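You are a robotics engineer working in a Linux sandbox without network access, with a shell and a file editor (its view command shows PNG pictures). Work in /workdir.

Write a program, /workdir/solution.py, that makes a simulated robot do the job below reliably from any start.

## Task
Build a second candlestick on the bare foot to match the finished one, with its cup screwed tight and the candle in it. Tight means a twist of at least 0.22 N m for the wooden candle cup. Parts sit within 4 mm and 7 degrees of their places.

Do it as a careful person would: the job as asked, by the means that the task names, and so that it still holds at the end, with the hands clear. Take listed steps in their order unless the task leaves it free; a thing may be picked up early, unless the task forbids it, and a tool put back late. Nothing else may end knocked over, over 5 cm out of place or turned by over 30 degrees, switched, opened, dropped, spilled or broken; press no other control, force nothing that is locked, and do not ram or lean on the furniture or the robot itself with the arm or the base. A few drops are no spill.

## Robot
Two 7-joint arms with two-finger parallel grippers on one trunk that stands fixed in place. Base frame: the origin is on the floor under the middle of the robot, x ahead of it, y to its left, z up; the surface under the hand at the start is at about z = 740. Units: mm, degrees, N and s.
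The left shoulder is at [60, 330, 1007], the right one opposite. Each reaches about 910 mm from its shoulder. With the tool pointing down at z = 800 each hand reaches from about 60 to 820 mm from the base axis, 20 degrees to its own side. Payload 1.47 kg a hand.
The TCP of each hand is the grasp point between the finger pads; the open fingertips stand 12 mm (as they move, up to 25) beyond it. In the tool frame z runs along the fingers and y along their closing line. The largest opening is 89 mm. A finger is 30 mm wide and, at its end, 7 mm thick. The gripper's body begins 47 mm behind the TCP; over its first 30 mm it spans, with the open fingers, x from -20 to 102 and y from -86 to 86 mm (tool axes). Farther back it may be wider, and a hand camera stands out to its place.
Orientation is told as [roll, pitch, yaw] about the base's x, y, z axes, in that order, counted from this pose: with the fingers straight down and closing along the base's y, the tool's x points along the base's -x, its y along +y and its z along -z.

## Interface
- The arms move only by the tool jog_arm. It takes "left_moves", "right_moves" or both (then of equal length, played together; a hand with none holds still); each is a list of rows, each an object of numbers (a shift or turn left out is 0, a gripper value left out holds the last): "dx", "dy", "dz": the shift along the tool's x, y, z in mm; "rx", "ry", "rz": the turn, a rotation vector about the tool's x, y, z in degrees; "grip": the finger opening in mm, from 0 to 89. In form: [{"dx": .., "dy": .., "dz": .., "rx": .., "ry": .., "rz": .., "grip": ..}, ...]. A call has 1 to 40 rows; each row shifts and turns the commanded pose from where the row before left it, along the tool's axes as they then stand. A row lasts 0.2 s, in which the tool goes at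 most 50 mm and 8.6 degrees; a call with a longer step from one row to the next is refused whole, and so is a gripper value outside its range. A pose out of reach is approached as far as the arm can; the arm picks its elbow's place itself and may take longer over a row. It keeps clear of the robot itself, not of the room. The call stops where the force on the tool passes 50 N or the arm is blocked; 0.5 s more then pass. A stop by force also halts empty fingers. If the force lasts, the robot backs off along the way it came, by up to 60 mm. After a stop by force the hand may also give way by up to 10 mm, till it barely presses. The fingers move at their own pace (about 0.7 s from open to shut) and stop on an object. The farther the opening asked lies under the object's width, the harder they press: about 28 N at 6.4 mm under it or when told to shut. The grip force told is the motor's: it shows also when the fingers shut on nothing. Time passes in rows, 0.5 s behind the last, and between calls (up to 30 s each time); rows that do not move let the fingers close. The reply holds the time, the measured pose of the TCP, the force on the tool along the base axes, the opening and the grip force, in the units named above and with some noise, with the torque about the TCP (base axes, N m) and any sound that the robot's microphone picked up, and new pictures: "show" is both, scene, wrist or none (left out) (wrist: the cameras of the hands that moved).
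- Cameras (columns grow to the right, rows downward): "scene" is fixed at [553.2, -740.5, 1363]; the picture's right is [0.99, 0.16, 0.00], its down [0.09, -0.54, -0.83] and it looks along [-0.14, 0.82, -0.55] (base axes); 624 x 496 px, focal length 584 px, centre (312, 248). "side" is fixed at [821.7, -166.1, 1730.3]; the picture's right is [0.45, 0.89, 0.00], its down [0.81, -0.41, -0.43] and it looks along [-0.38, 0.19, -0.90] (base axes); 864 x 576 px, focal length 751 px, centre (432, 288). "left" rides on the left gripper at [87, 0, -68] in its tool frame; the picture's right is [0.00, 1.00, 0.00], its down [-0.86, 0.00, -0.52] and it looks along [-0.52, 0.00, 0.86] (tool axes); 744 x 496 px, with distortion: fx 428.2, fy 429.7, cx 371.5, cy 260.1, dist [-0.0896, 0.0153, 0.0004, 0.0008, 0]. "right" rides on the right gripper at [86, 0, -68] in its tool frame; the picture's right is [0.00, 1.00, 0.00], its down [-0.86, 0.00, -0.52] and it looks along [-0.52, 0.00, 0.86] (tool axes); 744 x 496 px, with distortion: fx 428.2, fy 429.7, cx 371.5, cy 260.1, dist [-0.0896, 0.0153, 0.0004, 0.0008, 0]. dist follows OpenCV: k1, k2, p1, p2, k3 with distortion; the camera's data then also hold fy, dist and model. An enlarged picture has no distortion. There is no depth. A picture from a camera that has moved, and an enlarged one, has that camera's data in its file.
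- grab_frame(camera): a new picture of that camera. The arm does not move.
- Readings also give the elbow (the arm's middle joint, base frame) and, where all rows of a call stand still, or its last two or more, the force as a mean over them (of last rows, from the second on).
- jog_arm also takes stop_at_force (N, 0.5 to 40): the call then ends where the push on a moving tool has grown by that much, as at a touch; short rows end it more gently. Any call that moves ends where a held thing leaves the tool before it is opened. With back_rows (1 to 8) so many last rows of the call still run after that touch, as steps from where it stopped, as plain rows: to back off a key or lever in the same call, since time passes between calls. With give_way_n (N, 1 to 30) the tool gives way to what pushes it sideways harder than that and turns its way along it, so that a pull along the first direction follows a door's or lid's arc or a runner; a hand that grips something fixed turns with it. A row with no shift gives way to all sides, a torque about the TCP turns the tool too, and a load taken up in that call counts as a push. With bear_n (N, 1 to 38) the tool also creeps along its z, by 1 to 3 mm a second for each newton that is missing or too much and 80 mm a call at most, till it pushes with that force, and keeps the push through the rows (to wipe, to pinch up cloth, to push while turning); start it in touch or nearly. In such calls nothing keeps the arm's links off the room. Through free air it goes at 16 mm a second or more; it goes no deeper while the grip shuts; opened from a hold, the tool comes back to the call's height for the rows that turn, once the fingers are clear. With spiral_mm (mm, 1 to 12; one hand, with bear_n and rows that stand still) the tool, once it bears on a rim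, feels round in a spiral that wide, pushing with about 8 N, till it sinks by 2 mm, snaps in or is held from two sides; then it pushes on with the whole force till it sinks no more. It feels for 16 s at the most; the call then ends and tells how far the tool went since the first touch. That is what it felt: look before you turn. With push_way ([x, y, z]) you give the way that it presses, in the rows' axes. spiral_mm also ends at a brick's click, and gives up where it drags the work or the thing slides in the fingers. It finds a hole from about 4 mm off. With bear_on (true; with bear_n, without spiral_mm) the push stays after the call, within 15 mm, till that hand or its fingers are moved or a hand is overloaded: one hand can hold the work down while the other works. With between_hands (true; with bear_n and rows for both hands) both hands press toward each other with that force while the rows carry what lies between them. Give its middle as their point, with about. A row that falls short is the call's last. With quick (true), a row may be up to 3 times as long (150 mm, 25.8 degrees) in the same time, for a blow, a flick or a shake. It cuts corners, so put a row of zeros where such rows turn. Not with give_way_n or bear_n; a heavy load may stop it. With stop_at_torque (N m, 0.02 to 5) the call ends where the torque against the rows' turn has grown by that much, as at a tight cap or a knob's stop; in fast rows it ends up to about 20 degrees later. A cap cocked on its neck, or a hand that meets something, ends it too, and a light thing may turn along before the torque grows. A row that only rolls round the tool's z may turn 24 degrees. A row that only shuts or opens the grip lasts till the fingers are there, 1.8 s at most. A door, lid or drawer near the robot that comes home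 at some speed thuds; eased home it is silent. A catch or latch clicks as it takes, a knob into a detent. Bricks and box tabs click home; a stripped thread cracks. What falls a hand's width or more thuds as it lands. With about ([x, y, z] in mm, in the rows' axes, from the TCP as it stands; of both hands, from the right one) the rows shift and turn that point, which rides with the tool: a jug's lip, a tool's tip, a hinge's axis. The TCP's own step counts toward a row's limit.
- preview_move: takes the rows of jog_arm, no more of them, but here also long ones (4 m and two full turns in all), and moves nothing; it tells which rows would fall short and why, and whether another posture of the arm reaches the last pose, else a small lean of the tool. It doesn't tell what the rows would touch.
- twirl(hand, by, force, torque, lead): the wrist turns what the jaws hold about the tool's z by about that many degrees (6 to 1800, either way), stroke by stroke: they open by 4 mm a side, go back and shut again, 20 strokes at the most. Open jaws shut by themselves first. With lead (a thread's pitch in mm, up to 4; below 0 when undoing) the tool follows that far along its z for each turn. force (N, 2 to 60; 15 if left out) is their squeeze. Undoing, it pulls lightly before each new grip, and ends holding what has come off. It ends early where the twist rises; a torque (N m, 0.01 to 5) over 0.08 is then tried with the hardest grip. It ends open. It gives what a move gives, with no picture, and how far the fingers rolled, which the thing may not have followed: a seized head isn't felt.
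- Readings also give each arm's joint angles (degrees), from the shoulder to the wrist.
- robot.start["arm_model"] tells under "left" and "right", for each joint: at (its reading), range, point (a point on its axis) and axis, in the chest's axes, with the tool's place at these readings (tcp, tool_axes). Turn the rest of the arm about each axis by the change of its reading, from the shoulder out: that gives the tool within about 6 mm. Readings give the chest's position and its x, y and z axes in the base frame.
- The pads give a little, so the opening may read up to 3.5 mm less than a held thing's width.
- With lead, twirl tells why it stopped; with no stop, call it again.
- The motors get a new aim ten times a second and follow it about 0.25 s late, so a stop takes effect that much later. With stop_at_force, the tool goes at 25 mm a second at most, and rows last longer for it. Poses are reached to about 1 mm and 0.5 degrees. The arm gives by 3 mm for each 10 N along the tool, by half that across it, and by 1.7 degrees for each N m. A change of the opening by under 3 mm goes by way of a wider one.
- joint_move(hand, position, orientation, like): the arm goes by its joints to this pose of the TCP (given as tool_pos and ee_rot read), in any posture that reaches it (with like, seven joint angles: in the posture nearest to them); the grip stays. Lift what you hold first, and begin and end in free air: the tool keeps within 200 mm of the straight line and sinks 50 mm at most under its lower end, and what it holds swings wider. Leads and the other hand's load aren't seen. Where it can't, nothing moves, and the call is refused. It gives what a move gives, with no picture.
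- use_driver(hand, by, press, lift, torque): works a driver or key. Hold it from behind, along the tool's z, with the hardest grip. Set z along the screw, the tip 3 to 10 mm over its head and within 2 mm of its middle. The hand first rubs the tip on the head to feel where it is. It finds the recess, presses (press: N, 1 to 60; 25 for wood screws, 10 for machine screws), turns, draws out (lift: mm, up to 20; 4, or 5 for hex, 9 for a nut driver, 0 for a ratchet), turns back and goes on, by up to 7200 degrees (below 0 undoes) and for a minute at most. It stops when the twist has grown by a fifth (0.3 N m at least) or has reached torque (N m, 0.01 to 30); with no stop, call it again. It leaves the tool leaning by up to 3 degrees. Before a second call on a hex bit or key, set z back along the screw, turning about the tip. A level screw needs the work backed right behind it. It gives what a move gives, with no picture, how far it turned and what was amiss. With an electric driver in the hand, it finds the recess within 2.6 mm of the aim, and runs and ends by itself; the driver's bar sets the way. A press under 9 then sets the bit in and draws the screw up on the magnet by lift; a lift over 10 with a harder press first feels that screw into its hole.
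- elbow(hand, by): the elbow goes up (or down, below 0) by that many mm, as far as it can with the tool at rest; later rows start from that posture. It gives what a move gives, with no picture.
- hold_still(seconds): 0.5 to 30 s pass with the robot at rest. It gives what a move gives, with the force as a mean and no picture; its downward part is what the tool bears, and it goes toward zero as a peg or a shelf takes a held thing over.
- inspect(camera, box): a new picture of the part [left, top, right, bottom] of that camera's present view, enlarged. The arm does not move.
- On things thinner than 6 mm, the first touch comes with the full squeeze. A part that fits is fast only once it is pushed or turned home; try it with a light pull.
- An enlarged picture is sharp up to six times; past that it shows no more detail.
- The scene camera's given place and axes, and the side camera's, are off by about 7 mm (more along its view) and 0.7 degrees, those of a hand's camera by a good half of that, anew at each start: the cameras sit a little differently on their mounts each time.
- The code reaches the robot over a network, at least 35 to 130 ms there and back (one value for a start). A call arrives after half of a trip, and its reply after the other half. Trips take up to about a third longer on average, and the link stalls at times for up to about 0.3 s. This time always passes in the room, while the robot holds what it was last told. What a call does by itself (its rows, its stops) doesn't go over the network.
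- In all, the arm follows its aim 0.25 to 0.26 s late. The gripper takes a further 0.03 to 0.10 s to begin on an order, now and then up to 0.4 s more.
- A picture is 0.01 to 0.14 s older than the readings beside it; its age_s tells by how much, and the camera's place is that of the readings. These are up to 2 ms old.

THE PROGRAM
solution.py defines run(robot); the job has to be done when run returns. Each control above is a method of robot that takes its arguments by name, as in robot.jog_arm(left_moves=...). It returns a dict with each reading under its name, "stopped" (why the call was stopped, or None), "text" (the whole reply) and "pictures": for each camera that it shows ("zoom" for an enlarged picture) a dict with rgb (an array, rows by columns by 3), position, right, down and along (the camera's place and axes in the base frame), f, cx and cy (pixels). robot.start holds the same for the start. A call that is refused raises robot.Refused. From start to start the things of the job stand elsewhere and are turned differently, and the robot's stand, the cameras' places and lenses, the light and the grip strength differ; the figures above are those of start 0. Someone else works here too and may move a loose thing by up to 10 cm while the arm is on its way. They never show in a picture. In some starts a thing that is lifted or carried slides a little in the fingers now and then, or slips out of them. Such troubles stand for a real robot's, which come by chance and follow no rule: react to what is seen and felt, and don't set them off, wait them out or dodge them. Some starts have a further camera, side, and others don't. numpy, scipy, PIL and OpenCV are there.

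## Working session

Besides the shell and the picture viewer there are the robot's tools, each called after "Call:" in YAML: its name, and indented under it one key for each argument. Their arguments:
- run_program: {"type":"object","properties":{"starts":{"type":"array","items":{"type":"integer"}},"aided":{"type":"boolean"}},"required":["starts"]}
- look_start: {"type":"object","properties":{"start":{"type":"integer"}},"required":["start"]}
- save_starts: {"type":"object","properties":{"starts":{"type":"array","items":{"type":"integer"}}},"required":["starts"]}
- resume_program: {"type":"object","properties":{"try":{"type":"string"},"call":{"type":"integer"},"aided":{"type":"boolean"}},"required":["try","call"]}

Start 0 reads:
t: 0.0
left_tool_pos: [391.7, 246.3, 1091.0]
left_ee_rot: [0.0, -0.1, 0.0]
left_contact_force: [0.0, -1.2, 0.5]
left_ft_torque: [0.01, 0.04, -0.02]
left_opening: 88.5
left_grip_force: 0.0
left_joint angles: [83.2, -44.7, -44.6, 119.6, -29.8, 94.8, -134.5]
left_elbow: [71.8, 511.0, 1242.8]
right_tool_pos: [454.7, -86.0, 1038.6]
right_ee_rot: [0.0, 0.0, 0.0]
right_contact_force: [-0.9, 0.0, 0.1]
right_ft_torque: [0.01, -0.03, 0.0]
right_opening: 88.6
right_grip_force: 0.0
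right_joint angles: [26.3, -3.0, 5.2, 108.5, 0.3, 74.5, -148.5]
right_elbow: [89.9, -309.5, 1305.7]
chest position: [-0.0, -0.1, 1006.8]
chest axes: [[1.0, 0.0, 0.0], [0.0, 1.0, 0.0], [0.0, 0.0, 1.0]]
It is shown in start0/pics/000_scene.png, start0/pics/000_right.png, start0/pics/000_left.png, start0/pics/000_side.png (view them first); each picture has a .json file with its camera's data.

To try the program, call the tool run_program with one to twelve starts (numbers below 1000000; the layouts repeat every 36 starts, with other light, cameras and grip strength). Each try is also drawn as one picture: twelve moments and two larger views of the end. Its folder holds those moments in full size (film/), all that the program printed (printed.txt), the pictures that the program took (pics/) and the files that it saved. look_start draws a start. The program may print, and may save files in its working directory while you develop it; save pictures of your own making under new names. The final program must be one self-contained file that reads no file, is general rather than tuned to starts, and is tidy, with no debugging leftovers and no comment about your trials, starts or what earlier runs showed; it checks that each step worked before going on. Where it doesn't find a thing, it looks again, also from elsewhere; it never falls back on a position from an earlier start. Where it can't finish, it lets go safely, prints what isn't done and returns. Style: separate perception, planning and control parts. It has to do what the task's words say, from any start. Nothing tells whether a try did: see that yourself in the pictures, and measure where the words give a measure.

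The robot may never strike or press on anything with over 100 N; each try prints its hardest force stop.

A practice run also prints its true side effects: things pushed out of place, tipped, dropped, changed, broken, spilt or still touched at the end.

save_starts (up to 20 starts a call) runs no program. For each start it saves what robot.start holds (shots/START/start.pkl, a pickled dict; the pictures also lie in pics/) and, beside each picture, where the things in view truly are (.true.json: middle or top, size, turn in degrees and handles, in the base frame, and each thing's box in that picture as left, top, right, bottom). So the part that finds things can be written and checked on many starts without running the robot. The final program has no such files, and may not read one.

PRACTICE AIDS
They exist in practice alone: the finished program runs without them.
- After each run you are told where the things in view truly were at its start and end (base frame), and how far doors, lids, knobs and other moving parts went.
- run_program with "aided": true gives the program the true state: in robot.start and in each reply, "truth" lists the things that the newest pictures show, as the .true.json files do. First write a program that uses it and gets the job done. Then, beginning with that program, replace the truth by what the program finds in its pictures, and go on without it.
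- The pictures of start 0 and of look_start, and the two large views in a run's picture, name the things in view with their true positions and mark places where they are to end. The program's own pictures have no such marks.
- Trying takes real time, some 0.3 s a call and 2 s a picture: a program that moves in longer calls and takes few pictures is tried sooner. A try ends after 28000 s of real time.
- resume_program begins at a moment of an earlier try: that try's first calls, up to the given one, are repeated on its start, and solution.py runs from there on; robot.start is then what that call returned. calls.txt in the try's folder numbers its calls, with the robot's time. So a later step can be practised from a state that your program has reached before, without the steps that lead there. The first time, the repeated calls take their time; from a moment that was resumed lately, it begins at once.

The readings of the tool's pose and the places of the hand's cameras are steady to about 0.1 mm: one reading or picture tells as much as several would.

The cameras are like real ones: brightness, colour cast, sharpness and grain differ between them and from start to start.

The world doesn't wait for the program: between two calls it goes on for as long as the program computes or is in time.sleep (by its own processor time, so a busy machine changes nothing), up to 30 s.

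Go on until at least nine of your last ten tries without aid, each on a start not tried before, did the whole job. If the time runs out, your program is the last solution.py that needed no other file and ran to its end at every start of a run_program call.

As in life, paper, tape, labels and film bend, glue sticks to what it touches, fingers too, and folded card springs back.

```bash
cd /workdir; ls -laR . | head -50; cat start0/pics/*.json; nproc; free -g; python3 -c "import numpy, scipy, cv2, PIL; print(numpy.__version__, scipy.__version__, cv2.__version__, PIL.__version__)"
```

```text
.:
total 16
drwxr-xr-x  4 agent agent 4096 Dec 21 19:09 .
drwxr-xr-x 22 root  root  4096 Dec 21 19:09 ..
drwxr-xr-x  2 agent agent 4096 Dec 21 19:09 pics
drwxr-xr-x  3 agent agent 4096 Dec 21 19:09 start0

./pics:
total 8
drwxr-xr-x 2 agent agent 4096 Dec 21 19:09 .
drwxr-xr-x 4 agent agent 4096 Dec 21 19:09 ..

./start0:
total 12
drwxr-xr-x 3 agent agent 4096 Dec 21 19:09 .
drwxr-xr-x 4 agent agent 4096 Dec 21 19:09 ..
drwxr-xr-x 2 agent agent 4096 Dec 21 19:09 pics

./start0/pics:
total 1884
drwxr-xr-x 2 agent agent   4096 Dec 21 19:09 .
drwxr-xr-x 3 agent agent   4096 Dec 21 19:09 ..
-rw-r--r-- 1 agent agent    271 Jan  1  1970 000_left.json
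-rw-r--r-- 1 agent agent 393026 Jan  1  1970 000_left.png
-rw-r--r-- 1 agent agent    266 Jan  1  1970 000_right.json
-rw-r--r-- 1 agent agent 419022 Jan  1  1970 000_right.png
-rw-r--r-- 1 agent agent    195 Jan  1  1970 000_scene.json
-rw-r--r-- 1 agent agent 442513 Jan  1  1970 000_scene.png
-rw-r--r-- 1 agent agent    196 Jan  1  1970 000_side.json
-rw-r--r-- 1 agent agent 642779 Jan  1  1970 000_side.png
{"position": [304.7, 245.5, 1158.9], "right": [-0.0008, 1.0, 0.0007], "down": [0.8547, 0.0003, 0.5191], "along": [0.5191, 0.0011, -0.8547], "f": 428.2, "cx": 371.5, "cy": 260.1, "fy": 429.7, "dist": [-0.0896, 0.0153, 0.0004, 0.0008, 0], "model": "radial", "age_s": 0.026}{"position": [367.7, -86.0, 1106.8], "right": [-0.0001, 1.0, -0.0], "down": [0.8557, 0.0001, 0.5175], "along": [0.5175, 0.0, -0.8557], "f": 428.2, "cx": 371.5, "cy": 260.1, "fy": 429.7, "dist": [-0.0896, 0.0153, 0.0004, 0.0008, 0], "model": "radial", "age_s": 0.047}{"position": [553.2, -740.5, 1363.0], "right": [0.9863, 0.1649, 0.0], "down": [0.091, -0.5441, -0.8341], "along": [-0.1375, 0.8227, -0.5516], "f": 583.8, "cx": 312.0, "cy": 248.0, "age_s": 0.025}{"position": [821.7, -166.1, 1730.3], "right": [0.4522, 0.8919, 0.0], "down": [0.8062, -0.4088, -0.4277], "along": [-0.3815, 0.1934, -0.9039], "f": 750.8, "cx": 432.0, "cy": 288.0, "age_s": 0.028}2
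               total        used        free      shared  buff/cache   available
Mem:               3           0           3           0           0           3
Swap:              0           0           0
2.3.5 1.16.1 4.12.0 12.3.0
```

View /workdir/start0/pics/000_scene.png

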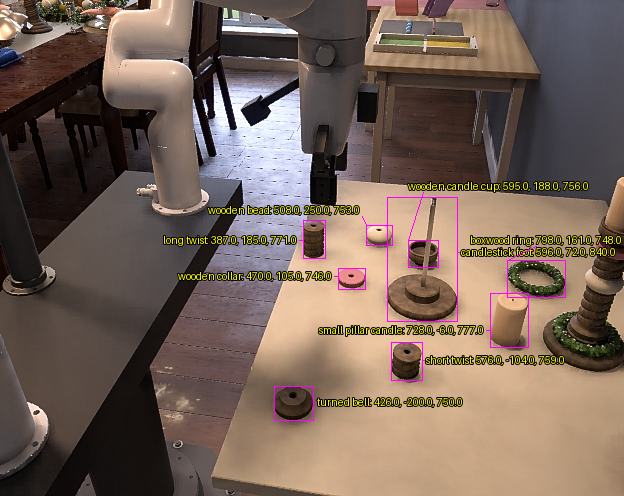

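View /workdir/start0/pics/000_right.png

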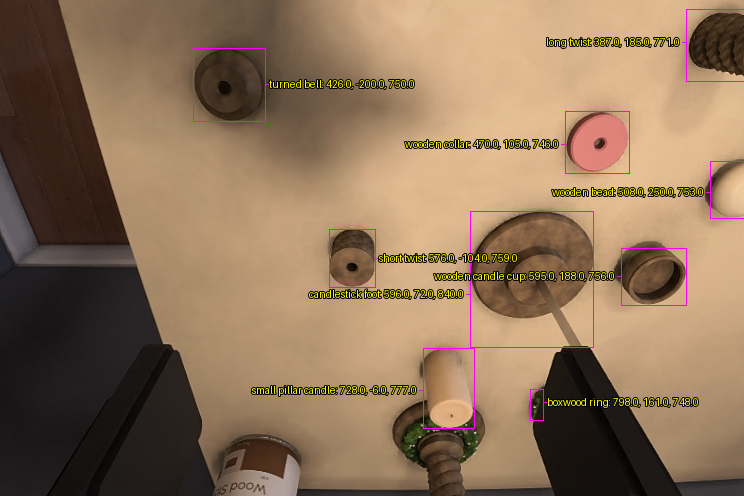

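View /workdir/start0/pics/000_left.png

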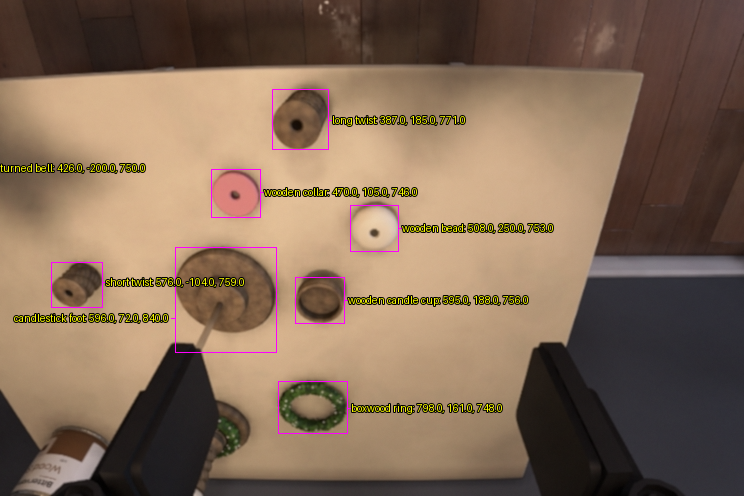

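View /workdir/start0/pics/000_side.png

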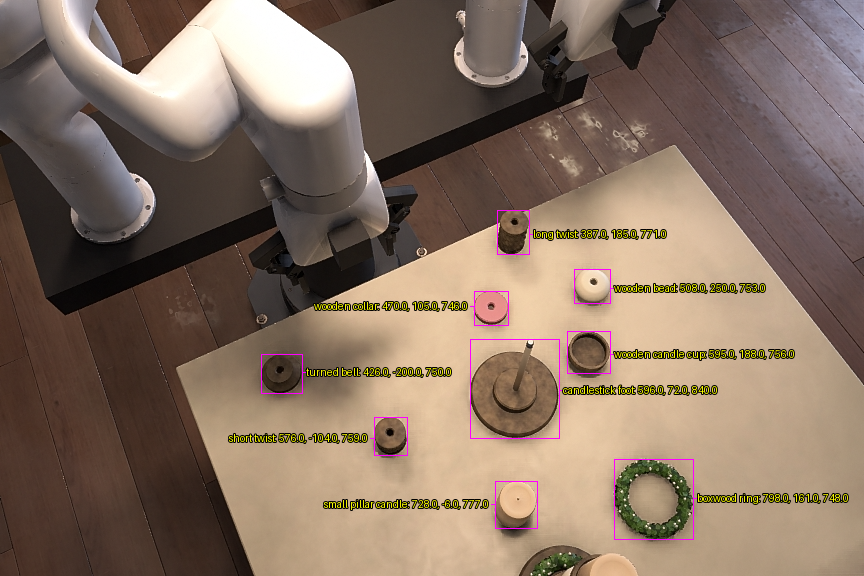

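Call:
save_starts:
  starts: [0,1,2,3,4,5,6,7,8,9,10,11,12,13,14,15,16,17,18,19]

```text
shots/0: start.pkl, pics/000_scene.true.json, pics/000_right.true.json, pics/000_left.true.json, pics/000_side.true.json
shots/1: start.pkl, pics/000_scene.true.json, pics/000_right.true.json, pics/000_left.true.json, pics/000_side.true.json
shots/2: start.pkl, pics/000_scene.true.json, pics/000_right.true.json, pics/000_left.true.json, pics/000_side.true.json
shots/3: start.pkl, pics/000_scene.true.json, pics/000_right.true.json, pics/000_left.true.json, pics/000_side.true.json
shots/4: start.pkl, pics/000_scene.true.json, pics/000_right.true.json, pics/000_left.true.json, pics/000_side.true.json
shots/5: start.pkl, pics/000_scene.true.json, pics/000_right.true.json, pics/000_left.true.json, pics/000_side.true.json
shots/6: start.pkl, pics/000_scene.true.json, pics/000_right.true.json, pics/000_left.true.json, pics/000_side.true.json
shots/7: start.pkl, pics/000_scene.true.json, pics/000_right.true.json, pics/000_left.true.json, pics/000_side.true.json
shots/8: start.pkl, pics/000_scene.true.json, pics/000_right.true.json, pics/000_left.true.json, pics/000_side.true.json
shots/9: start.pkl, pics/000_scene.true.json, pics/000_right.true.json, pics/000_left.true.json, pics/000_side.true.json
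shots/10: start.pkl, pics/000_scene.true.json, pics/000_right.true.json, pics/000_left.true.json, pics/000_side.true.json
shots/11: start.pkl, pics/000_scene.true.json, pics/000_right.true.json, pics/000_left.true.json, pics/000_side.true.json
shots/12: start.pkl, pics/000_scene.true.json, pics/000_right.true.json, pics/000_left.true.json, pics/000_side.true.json
shots/13: start.pkl, pics/000_scene.true.json, pics/000_right.true.json, pics/000_left.true.json, pics/000_side.true.json
shots/14: start.pkl, pics/000_scene.true.json, pics/000_right.true.json, pics/000_left.true.json, pics/000_side.true.json
shots/15: start.pkl, pics/000_scene.true.json, pics/000_right.true.json, pics/000_left.true.json, pics/000_side.true.json
shots/16: start.pkl, pics/000_scene.true.json, pics/000_right.true.json, pics/000_left.true.json, pics/000_side.true.json
shots/17: start.pkl, pics/000_scene.true.json, pics/000_right.true.json, pics/000_left.true.json, pics/000_side.true.json
shots/18: start.pkl, pics/000_scene.true.json, pics/000_right.true.json, pics/000_left.true.json, pics/000_side.true.json
shots/19: start.pkl, pics/000_scene.true.json, pics/000_right.true.json, pics/000_left.true.json, pics/000_side.true.json
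```

Call:
look_start:
  start: 1

```text
t: 0.0
left_tool_pos: [442.6, 134.7, 1064.3]
left_ee_rot: [0.0, 0.0, 0.0]
left_contact_force: [0.5, -0.9, -0.7]
left_ft_torque: [0.02, 0.01, 0.05]
left_opening: 88.8
left_grip_force: 0.1
left_joint angles: [57.8, -11.1, -27.7, 111.3, -5.2, 78.6, -148.5]
left_elbow: [75.1, 353.7, 1303.4]
right_tool_pos: [456.9, -258.5, 1019.2]
right_ee_rot: [0.0, 0.0, 0.0]
right_contact_force: [0.0, -0.4, 0.6]
right_ft_torque: [0.03, 0.02, -0.01]
right_opening: 88.4
right_grip_force: 0.1
right_joint angles: [88.0, -38.2, -60.9, 121.2, -33.1, 81.4, -141.0]
right_elbow: [99.3, -493.9, 1253.0]
chest position: [0.2, 0.1, 1007.0]
chest axes: [[1.0, 0.0, 0.0], [0.0, 1.0, 0.0], [0.0, 0.0, 1.0]]
pictures: runs/002_start1/pics/000_scene.png, runs/002_start1/pics/000_right.png, runs/002_start1/pics/000_left.png, runs/002_start1/pics/000_side.png
```

Call:
save_starts:
  starts: [20,21,22,23,24,25,26,27,28,29,30,31,32,33,34,35]

```text
shots/20: start.pkl, pics/000_scene.true.json, pics/000_right.true.json, pics/000_left.true.json, pics/000_side.true.json
shots/21: start.pkl, pics/000_scene.true.json, pics/000_right.true.json, pics/000_left.true.json, pics/000_side.true.json
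shots/22: start.pkl, pics/000_scene.true.json, pics/000_right.true.json, pics/000_left.true.json, pics/000_side.true.json
shots/23: start.pkl, pics/000_scene.true.json, pics/000_right.true.json, pics/000_left.true.json, pics/000_side.true.json
shots/24: start.pkl, pics/000_scene.true.json, pics/000_right.true.json, pics/000_left.true.json, pics/000_side.true.json
shots/25: start.pkl, pics/000_scene.true.json, pics/000_right.true.json, pics/000_left.true.json, pics/000_side.true.json
shots/26: start.pkl, pics/000_scene.true.json, pics/000_right.true.json, pics/000_left.true.json, pics/000_side.true.json
shots/27: start.pkl, pics/000_scene.true.json, pics/000_right.true.json, pics/000_left.true.json, pics/000_side.true.json
shots/28: start.pkl, pics/000_scene.true.json, pics/000_right.true.json, pics/000_left.true.json, pics/000_side.true.json
shots/29: start.pkl, pics/000_scene.true.json, pics/000_right.true.json, pics/000_left.true.json, pics/000_side.true.json
shots/30: start.pkl, pics/000_scene.true.json, pics/000_right.true.json, pics/000_left.true.json, pics/000_side.true.json
shots/31: start.pkl, pics/000_scene.true.json, pics/000_right.true.json, pics/000_left.true.json, pics/000_side.true.json
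shots/32: start.pkl, pics/000_scene.true.json, pics/000_right.true.json, pics/000_left.true.json, pics/000_side.true.json
shots/33: start.pkl, pics/000_scene.true.json, pics/000_right.true.json, pics/000_left.true.json, pics/000_side.true.json
shots/34: start.pkl, pics/000_scene.true.json, pics/000_right.true.json, pics/000_left.true.json, pics/000_side.true.json
shots/35: start.pkl, pics/000_scene.true.json, pics/000_right.true.json, pics/000_left.true.json, pics/000_side.true.json
```

```bash
cd /workdir; ls shots/0 shots/0/pics; cat shots/0/pics/000_scene.true.json; echo; python3 -c "
import pickle
d=pickle.load(open('shots/0/start.pkl','rb'))
for k,v in d.items():
    if k=='pictures':
        for c,p in v.items(): print(c,{a:(b if a!='rgb' else b.shape) for a,b in p.items()})
    else: print(k,':',v)
"
```

```text
shots/0:
pics
start.pkl

shots/0/pics:
000_left.json
000_left.png
000_left.true.json
000_right.json
000_right.png
000_right.true.json
000_scene.json
000_scene.png
000_scene.true.json
000_side.json
000_side.png
000_side.true.json
{"time_s": 0.0, "things": [{"name": "candlestick foot", "centre": [596.0, 72.0, 840.0], "size": [120.0, 120.0, 200.0], "yaw": 93.0, "tilt": 0, "foot_top_z": [740.0, 939.0], "box": [387, 197, 457, 321]}, {"name": "boxwood ring", "centre": [798.0, 161.0, 748.0], "size": [98.0, 98.0, 17.0], "yaw": -39.0, "tilt": 0, "foot_top_z": [740.0, 757.0], "box": [507, 260, 565, 297]}, {"name": "turned bell", "centre": [426.0, -200.0, 750.0], "size": [54.0, 51.0, 20.0], "yaw": -64.0, "tilt": 0, "foot_top_z": [740.0, 760.0], "box": [274, 386, 313, 420]}, {"name": "long twist", "centre": [387.0, 185.0, 771.0], "size": [41.0, 39.0, 62.0], "yaw": 81.0, "tilt": 0, "foot_top_z": [740.0, 802.0], "box": [303, 220, 325, 258]}, {"name": "wooden bead", "centre":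 [508.0, 250.0, 753.0], "size": [51.0, 49.0, 26.0], "yaw": -7.0, "tilt": 0, "foot_top_z": [740.0, 766.0], "box": [366, 225, 392, 245]}, {"name": "short twist", "centre": [576.0, -104.0, 759.0], "size": [41.0, 39.0, 38.0], "yaw": -95.0, "tilt": 0, "foot_top_z": [740.0, 778.0], "box": [391, 342, 422, 380]}, {"name": "wooden collar", "centre": [470.0, 105.0, 746.0], "size": [49.0, 47.0, 12.0], "yaw": 114.0, "tilt": 0, "foot_top_z": [740.0, 752.0], "box": [338, 268, 365, 289]}, {"name": "small pillar candle", "centre": [728.0, -6.0, 777.0], "size": [45.0, 45.0, 75.0], "yaw": 127.0, "tilt": 0, "foot_top_z": [740.0, 815.0], "box": [490, 293, 528, 347]}, {"name": "wooden candle cup", "centre": [595.0, 188.0, 756.0], "size": [55.0, 55.0, 32.0], "yaw": -14.0, "tilt": 0, "foot_top_z": [740.0, 772.0], "box": [408, 240, 438, 267]}]}
stopped : None
text : t: 0.0
left_tool_pos: [391.7, 246.3, 1091.0]
left_ee_rot: [0.0, -0.1, 0.0]
left_contact_force: [0.0, -1.2, 0.5]
left_ft_torque: [0.01, 0.04, -0.02]
left_opening: 88.5
left_grip_force: 0.0
left_joint angles: [83.2, -44.7, -44.6, 119.6, -29.8, 94.8, -134.5]
left_elbow: [71.8, 511.0, 1242.8]
right_tool_pos: [454.7, -86.0, 1038.6]
right_ee_rot: [0.0, 0.0, 0.0]
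right_contact_force: [-0.9, 0.0, 0.1]
right_ft_torque: [0.01, -0.03, 0.0]
right_opening: 88.6
right_grip_force: 0.0
right_joint angles: [26.3, -3.0, 5.2, 108.5, 0.3, 74.5, -148.5]
right_elbow: [89.9, -309.5, 1305.7]
chest position: [-0.0, -0.1, 1006.8]
chest axes: [[1.0, 0.0, 0.0], [0.0, 1.0, 0.0], [0.0, 0.0, 1.0]]
t : 0.0
left_tool_pos : [391.7, 246.3, 1091.0]
left_ee_rot : [0.0, -0.1, 0.0]
left_contact_force : [0.0, -1.2, 0.5]
left_ft_torque : [0.01, 0.04, -0.02]
left_opening : 88.5
left_grip_force : 0.0
left_joint angles : [83.2, -44.7, -44.6, 119.6, -29.8, 94.8, -134.5]
left_elbow : [71.8, 511.0, 1242.8]
right_tool_pos : [454.7, -86.0, 1038.6]
right_ee_rot : [0.0, 0.0, 0.0]
right_contact_force : [-0.9, 0.0, 0.1]
right_ft_torque : [0.01, -0.03, 0.0]
right_opening : 88.6
right_grip_force : 0.0
right_joint angles : [26.3, -3.0, 5.2, 108.5, 0.3, 74.5, -148.5]
right_elbow : [89.9, -309.5, 1305.7]
chest position : [-0.0, -0.1, 1006.8]
chest axes : [[1.0, 0.0, 0.0], [0.0, 1.0, 0.0], [0.0, 0.0, 1.0]]
scene {'position': array([ 553.2, -740.5, 1363. ]), 'right': array([0.9863, 0.1649, 0.    ]), 'down': array([ 0.091 , -0.5441, -0.8341]), 'along': array([-0.1375,  0.8227, -0.5516]), 'f': 583.8, 'cx': 312.0, 'cy': 248.0, 'age_s': 0.025, 'rgb': (496, 624, 3)}
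right {'position': array([ 367.7,  -86. , 1106.8]), 'right': array([-1.e-04,  1.e+00, -0.e+00]), 'down': array([8.557e-01, 1.000e-04, 5.175e-01]), 'along': array([ 0.5175,  0.    , -0.8557]), 'f': 428.2, 'cx': 371.5, 'cy': 260.1, 'fy': 429.7, 'dist': array([-0.0896,  0.0153,  0.0004,  0.0008,  0.    ]), 'model': 'radial', 'age_s': 0.047, 'rgb': (496, 744, 3)}
left {'position': array([ 304.7,  245.5, 1158.9]), 'right': array([-8.e-04,  1.e+00,  7.e-04]), 'down': array([8.547e-01, 3.000e-04, 5.191e-01]), 'along': array([ 0.5191,  0.0011, -0.8547]), 'f': 428.2, 'cx': 371.5, 'cy': 260.1, 'fy': 429.7, 'dist': array([-0.0896,  0.0153,  0.0004,  0.0008,  0.    ]), 'model': 'radial', 'age_s': 0.026, 'rgb': (496, 744, 3)}
side {'position': array([ 821.7, -166.1, 1730.3]), 'right': array([0.4522, 0.8919, 0.    ]), 'down': array([ 0.8062, -0.4088, -0.4277]), 'along': array([-0.3815,  0.1934, -0.9039]), 'f': 750.8, 'cx': 432.0, 'cy': 288.0, 'age_s': 0.028, 'rgb': (576, 864, 3)}
arm_model : {'left': {'at': [83.24, -44.71, -44.55, 119.6, -29.79, 94.82, -134.47], 'range': [[-175.0, 175.0], [-116.0, 118.0], [-175.0, 175.0], [-3.0, 181.0], [-175.0, 175.0], [-95.0, 178.0], [-175.0, 175.0]], 'point': [[60.0, 330.0, 0.0], [60.0, 330.0, 0.0], [35.7, 534.7, 208.2], [75.4, 512.6, 234.5], [338.0, 300.2, 330.7], [338.0, 300.2, 330.7], [391.5, 246.1, 233.8]], 'axis': [[0.0, 0.0, -1.0], [0.9931, 0.1177, 0.0], [0.0828, -0.6986, -0.7107], [0.649, 0.5789, -0.4935], [-0.6985, 0.7106, -0.085], [0.7131, 0.7011, 0.0018], [-0.0019, -0.0006, 1.0]], 'slides': [False, False, False, False, False, False, False], 'tcp': [391.8, 246.2, 84.0], 'tool_axes': [[-1.0, -0.0007, -0.0019], [-0.0007, 1.0, 0.0006], [0.0019, 0.0006, -1.0]]}, 'right': {'at': [26.34, -2.98, 5.24, 108.46, 0.28, 74.51, -148.51], 'range': [[-175.0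, 175.0], [-116.0, 118.0], [-175.0, 175.0], [-3.0, 181.0], [-175.0, 175.0], [-95.0, 178.0], [-175.0, 175.0]], 'point': [[60.0, -330.0, 0.0], [60.0, -330.0, 0.0], [46.3, -336.8, 292.6], [91.0, -309.3, 295.3], [389.9, -125.8, 278.5], [389.9, -125.8, 278.5], [454.7, -86.1, 181.5]], 'axis': [[0.0, 0.0, 1.0], [-0.4437, 0.8962, 0.0], [-0.0466, -0.0231, 0.9986], [-0.5235, 0.852, -0.0047], [0.8218, 0.5034, -0.267], [-0.5224, 0.8527, 0.0], [0.0, 0.0, -1.0]], 'slides': [False, False, False, False, False, False, False], 'tcp': [454.7, -86.1, 31.7], 'tool_axes': [[-1.0, 0.0, 0.0], [0.0, 1.0, 0.0], [0.0, 0.0, -1.0]]}}
```

View /workdir/runs/002_start1/pics/000_scene.png

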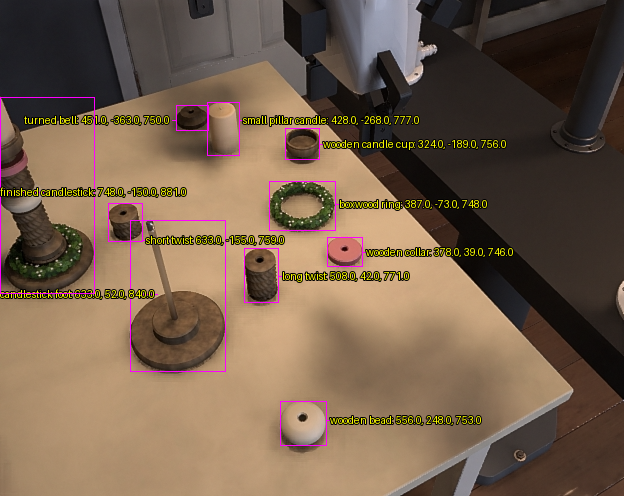

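```bash
cd /workdir; cat > tools_truth.py <<'E'
import json,glob,pickle
def truth(s):
    T={}
    for f in sorted(glob.glob(f'/workdir/shots/{s}/pics/*.true.json')):
        for t in json.load(open(f))['things']:
            T.setdefault(t['name'],t)
    return T
def start(s): return pickle.load(open(f'/workdir/shots/{s}/start.pkl','rb'))
E
python3 -c "
from tools_truth import *
import collections
sz=collections.defaultdict(set)
for s in range(36):
    T=truth(s); d=start(s)
    print(s, list(d['pictures']), ' '.join(f\"{n.split()[-1][:4] if 'twist' not in n else n[:4]}({t['centre'][0]:.0f},{t['centre'][1]:.0f})\" for n,t in sorted(T.items())))
    for n,t in T.items(): sz[n].add((tuple(t['size']),tuple(t['foot_top_z']),t['tilt']))
for n in sz: print(n,sz[n])
"
```

```text
0 ['scene', 'right', 'left', 'side'] ring(798,161) foot(596,72) long(387,185) shor(576,-104) cand(728,-6) bell(426,-200) bead(508,250) cup(595,188) coll(470,105)
1 ['scene', 'right', 'left', 'side'] ring(387,-73) foot(633,52) cand(748,-150) long(508,42) shor(633,-155) cand(428,-268) bell(451,-363) tin(818,-390) bead(556,248) cup(324,-189) coll(378,39)
2 ['scene', 'right', 'left', 'side'] ring(862,243) foot(669,156) long(695,318) shor(823,82) cand(825,-74) bell(605,-56) bead(688,-81) cup(618,-197) coll(686,415)
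3 ['scene', 'right', 'left', 'side'] ring(729,123) foot(461,-101) cand(848,-100) long(685,270) shor(738,-227) cand(629,-71) bell(457,-253) tin(918,-340) bead(429,317) cup(625,-251) coll(516,79)
4 ['scene', 'right', 'left', 'side'] ring(763,251) foot(671,6) cand(848,0) long(485,314) shor(467,200) cand(559,-141) bell(550,197) bead(453,424) cup(447,-1) coll(420,129)
5 ['scene', 'right', 'left', 'side'] ring(650,302) foot(575,144) cand(848,-50) long(542,272) shor(460,-102) cand(407,-214) bell(635,-268) bead(720,-10) cup(569,17) coll(545,-82)
6 ['scene', 'right', 'left', 'side'] ring(539,218) foot(547,-3) cand(848,-50) long(690,47) shor(644,-138) cand(528,-236) bell(430,14) tin(918,-290) bead(731,341) cup(467,-149) coll(808,76)
7 ['scene', 'right', 'left', 'side'] ring(746,77) foot(558,-84) cand(848,-150) long(652,219) shor(646,-226) cand(446,-313) bell(610,-345) bead(425,3) cup(767,-316) coll(559,51)
8 ['scene', 'right', 'left', 'side'] ring(501,82) foot(654,-34) long(707,128) shor(456,-88) cand(750,-283) bell(583,-317) bead(733,-171) cup(522,-176) coll(607,135)
9 ['scene', 'right', 'left', 'side'] ring(832,1) foot(613,-12) cand(776,-210) long(861,117) shor(511,88) cand(406,-165) bell(405,2) tin(656,-430) bead(670,265) cup(635,-248) coll(675,140)
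10 ['scene', 'right', 'left', 'side'] ring(510,-46) foot(494,98) cand(848,0) long(401,265) shor(622,117) cand(675,-219) bell(683,-5) bead(561,263) cup(644,-103) coll(592,347)
11 ['scene', 'right', 'left', 'side'] ring(673,244) foot(624,29) long(435,84) shor(478,-5) cand(472,-102) bell(549,-229) bead(456,195) cup(639,-214) coll(760,373)
12 ['scene', 'right', 'left', 'side'] ring(833,217) foot(699,-74) long(578,53) shor(803,-7) cand(770,-199) bell(599,-204) bead(715,238) cup(758,-297) coll(680,47)
13 ['scene', 'right', 'left', 'side'] ring(849,17) foot(621,-32) long(625,178) shor(535,100) cand(643,-386) bell(505,-40) bead(579,270) cup(716,-202) coll(722,218)
14 ['scene', 'right', 'left', 'side'] ring(679,183) foot(441,41) long(443,238) shor(624,-13) cand(721,-41) bell(431,-95) bead(616,335) cup(574,-247) coll(552,94)
15 ['scene', 'right', 'left', 'side'] ring(781,38) foot(607,-45) cand(898,-150) long(784,181) shor(693,-173) cand(668,-271) bell(454,-140) bead(648,207) cup(550,-220) coll(506,186)
16 ['scene', 'right', 'left', 'side'] ring(552,-84) foot(377,-51) cand(748,-250) long(461,129) shor(551,-206) cand(491,-377) bell(564,-278) tin(818,-490) bead(377,188) cup(400,-197) coll(737,-82)
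17 ['scene', 'right', 'left', 'side'] ring(813,176) foot(652,143) long(741,313) shor(797,-184) cand(805,34) bell(562,-119) bead(600,-7) cup(602,-231) coll(638,306)
18 ['scene', 'right', 'left', 'side'] ring(735,142) foot(585,38) long(435,-33) shor(706,-76) cand(517,-302) bell(629,-231) bead(547,192) cup(484,-119) coll(486,271)
19 ['scene', 'right', 'left', 'side'] ring(640,15) foot(720,-298) long(630,160) shor(747,50) cand(496,-305) bell(635,-147) bead(610,283) cup(447,57) coll(499,-88)
20 ['scene', 'right', 'left', 'side'] ring(637,366) foot(449,46) long(721,7) shor(639,-152) cand(571,110) bell(720,-195) bead(476,-203) cup(610,-58) coll(749,160)
21 ['scene', 'right', 'left', 'side'] ring(492,251) foot(683,-80) long(644,203) shor(502,71) cand(485,-307) bell(514,-175) bead(671,79) cup(656,-318) coll(443,-35)
22 ['scene', 'right', 'left', 'side'] ring(453,-7) foot(737,139) long(473,101) shor(554,-240) cand(739,-70) bell(729,-170) bead(615,-32) cup(501,-144) coll(558,216)
23 ['scene', 'right', 'left', 'side'] ring(733,176) foot(642,-82) long(431,84) shor(608,-239) cand(736,-219) bell(430,-46) bead(534,50) cup(535,-294) coll(561,155)
24 ['scene', 'right', 'left', 'side'] ring(653,342) foot(611,43) long(489,206) shor(673,214) cand(707,-116) bell(574,-137) bead(534,333) cup(731,47) coll(492,32)
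25 ['scene', 'right', 'left', 'side'] ring(689,180) foot(623,-8) long(492,23) shor(437,140) cand(611,-146) bell(627,-280) bead(521,163) cup(493,-96) coll(548,285)
26 ['scene', 'right', 'left', 'side'] ring(769,235) foot(646,77) long(826,111) shor(603,-187) cand(755,-49) bell(578,-113) bead(443,266) cup(466,148) coll(515,-26)
27 ['scene', 'right', 'left', 'side'] ring(574,85) foot(614,-97) long(475,294) shor(492,-5) cand(426,-351) bell(420,-216) bead(414,12) cup(595,-228) coll(453,-93)
28 ['scene', 'right', 'left', 'side'] ring(627,294) foot(538,109) long(692,64) shor(623,-194) cand(509,-163) bell(672,-30) bead(484,246) cup(743,-130) coll(644,416)
29 ['scene', 'right', 'left', 'side'] ring(574,247) foot(748,158) cand(848,-50) long(492,385) shor(597,78) cand(631,-289) bell(511,-108) tin(918,-290) bead(596,-18) cup(672,-104) coll(402,-24)
30 ['scene', 'right', 'left', 'side'] ring(742,138) foot(438,-97) long(401,252) shor(712,-191) cand(659,-261) bell(431,-231) bead(527,121) cup(457,-357) coll(534,225)
31 ['scene', 'right', 'left', 'side'] ring(798,157) foot(679,-89) long(689,145) shor(882,-44) cand(758,-292) bell(536,72) bead(621,73) cup(667,-283) coll(609,173)
32 ['scene', 'right', 'left', 'side'] ring(511,100) foot(698,155) long(584,-272) shor(412,-198) cand(609,-78) bell(627,-367) bead(494,-186) cup(532,-368) coll(634,-176)
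33 ['scene', 'right', 'left', 'side'] ring(579,277) foot(676,-27) long(619,104) shor(507,-182) cand(712,-281) bell(635,-202) bead(540,34) cup(453,59) coll(725,214)
34 ['scene', 'right', 'left', 'side'] ring(595,172) foot(291,39) cand(698,-100) long(288,237) shor(470,-19) cand(612,15) bell(277,-330) tin(768,-340) bead(434,115) cup(505,-252) coll(354,327)
35 ['scene', 'right', 'left', 'side'] ring(508,-3) foot(669,-19) long(801,128) shor(712,115) cand(795,-152) bell(720,-315) bead(596,330) cup(640,-158) coll(522,153)
candlestick foot {((120.0, 120.0, 200.0), (740.0, 939.0), 0)}
boxwood ring {((98.0, 98.0, 17.0), (740.0, 757.0), 0)}
turned bell {((54.0, 51.0, 20.0), (740.0, 760.0), 0)}
long twist {((41.0, 39.0, 62.0), (740.0, 802.0), 0)}
wooden bead {((51.0, 49.0, 26.0), (740.0, 766.0), 0)}
short twist {((41.0, 39.0, 38.0), (740.0, 778.0), 0)}
wooden collar {((49.0, 47.0, 12.0), (740.0, 752.0), 0)}
small pillar candle {((45.0, 45.0, 75.0), (740.0, 815.0), 0)}
wooden candle cup {((55.0, 55.0, 32.0), (740.0, 772.0), 0)}
finished candlestick {((120.0, 120.0, 282.0), (740.0, 1022.0), 0)}
wood stain tin {((108.0, 108.0, 118.0), (740.0, 858.0), 0)}
```

```bash
cd /workdir; mkdir -p my; python3 -c "
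from tools_truth import *
import cv2,numpy as np
for k in range(3):
    ims=[]
    for s in range(k*12,k*12+12):
        im=start(s)['pictures']['scene']['rgb'][:,:,::-1].copy()
        im=cv2.resize(im,(468,372),interpolation=cv2.INTER_AREA)
        cv2.putText(im,str(s),(5,25),0,0.8,(0,255,255),2)
        ims.append(im)
    cv2.imwrite(f'my/scenes{k}.png',np.vstack([np.hstack(ims[i*4:i*4+4]) for i in range(3)]))
"
```

```text
(no output)
```

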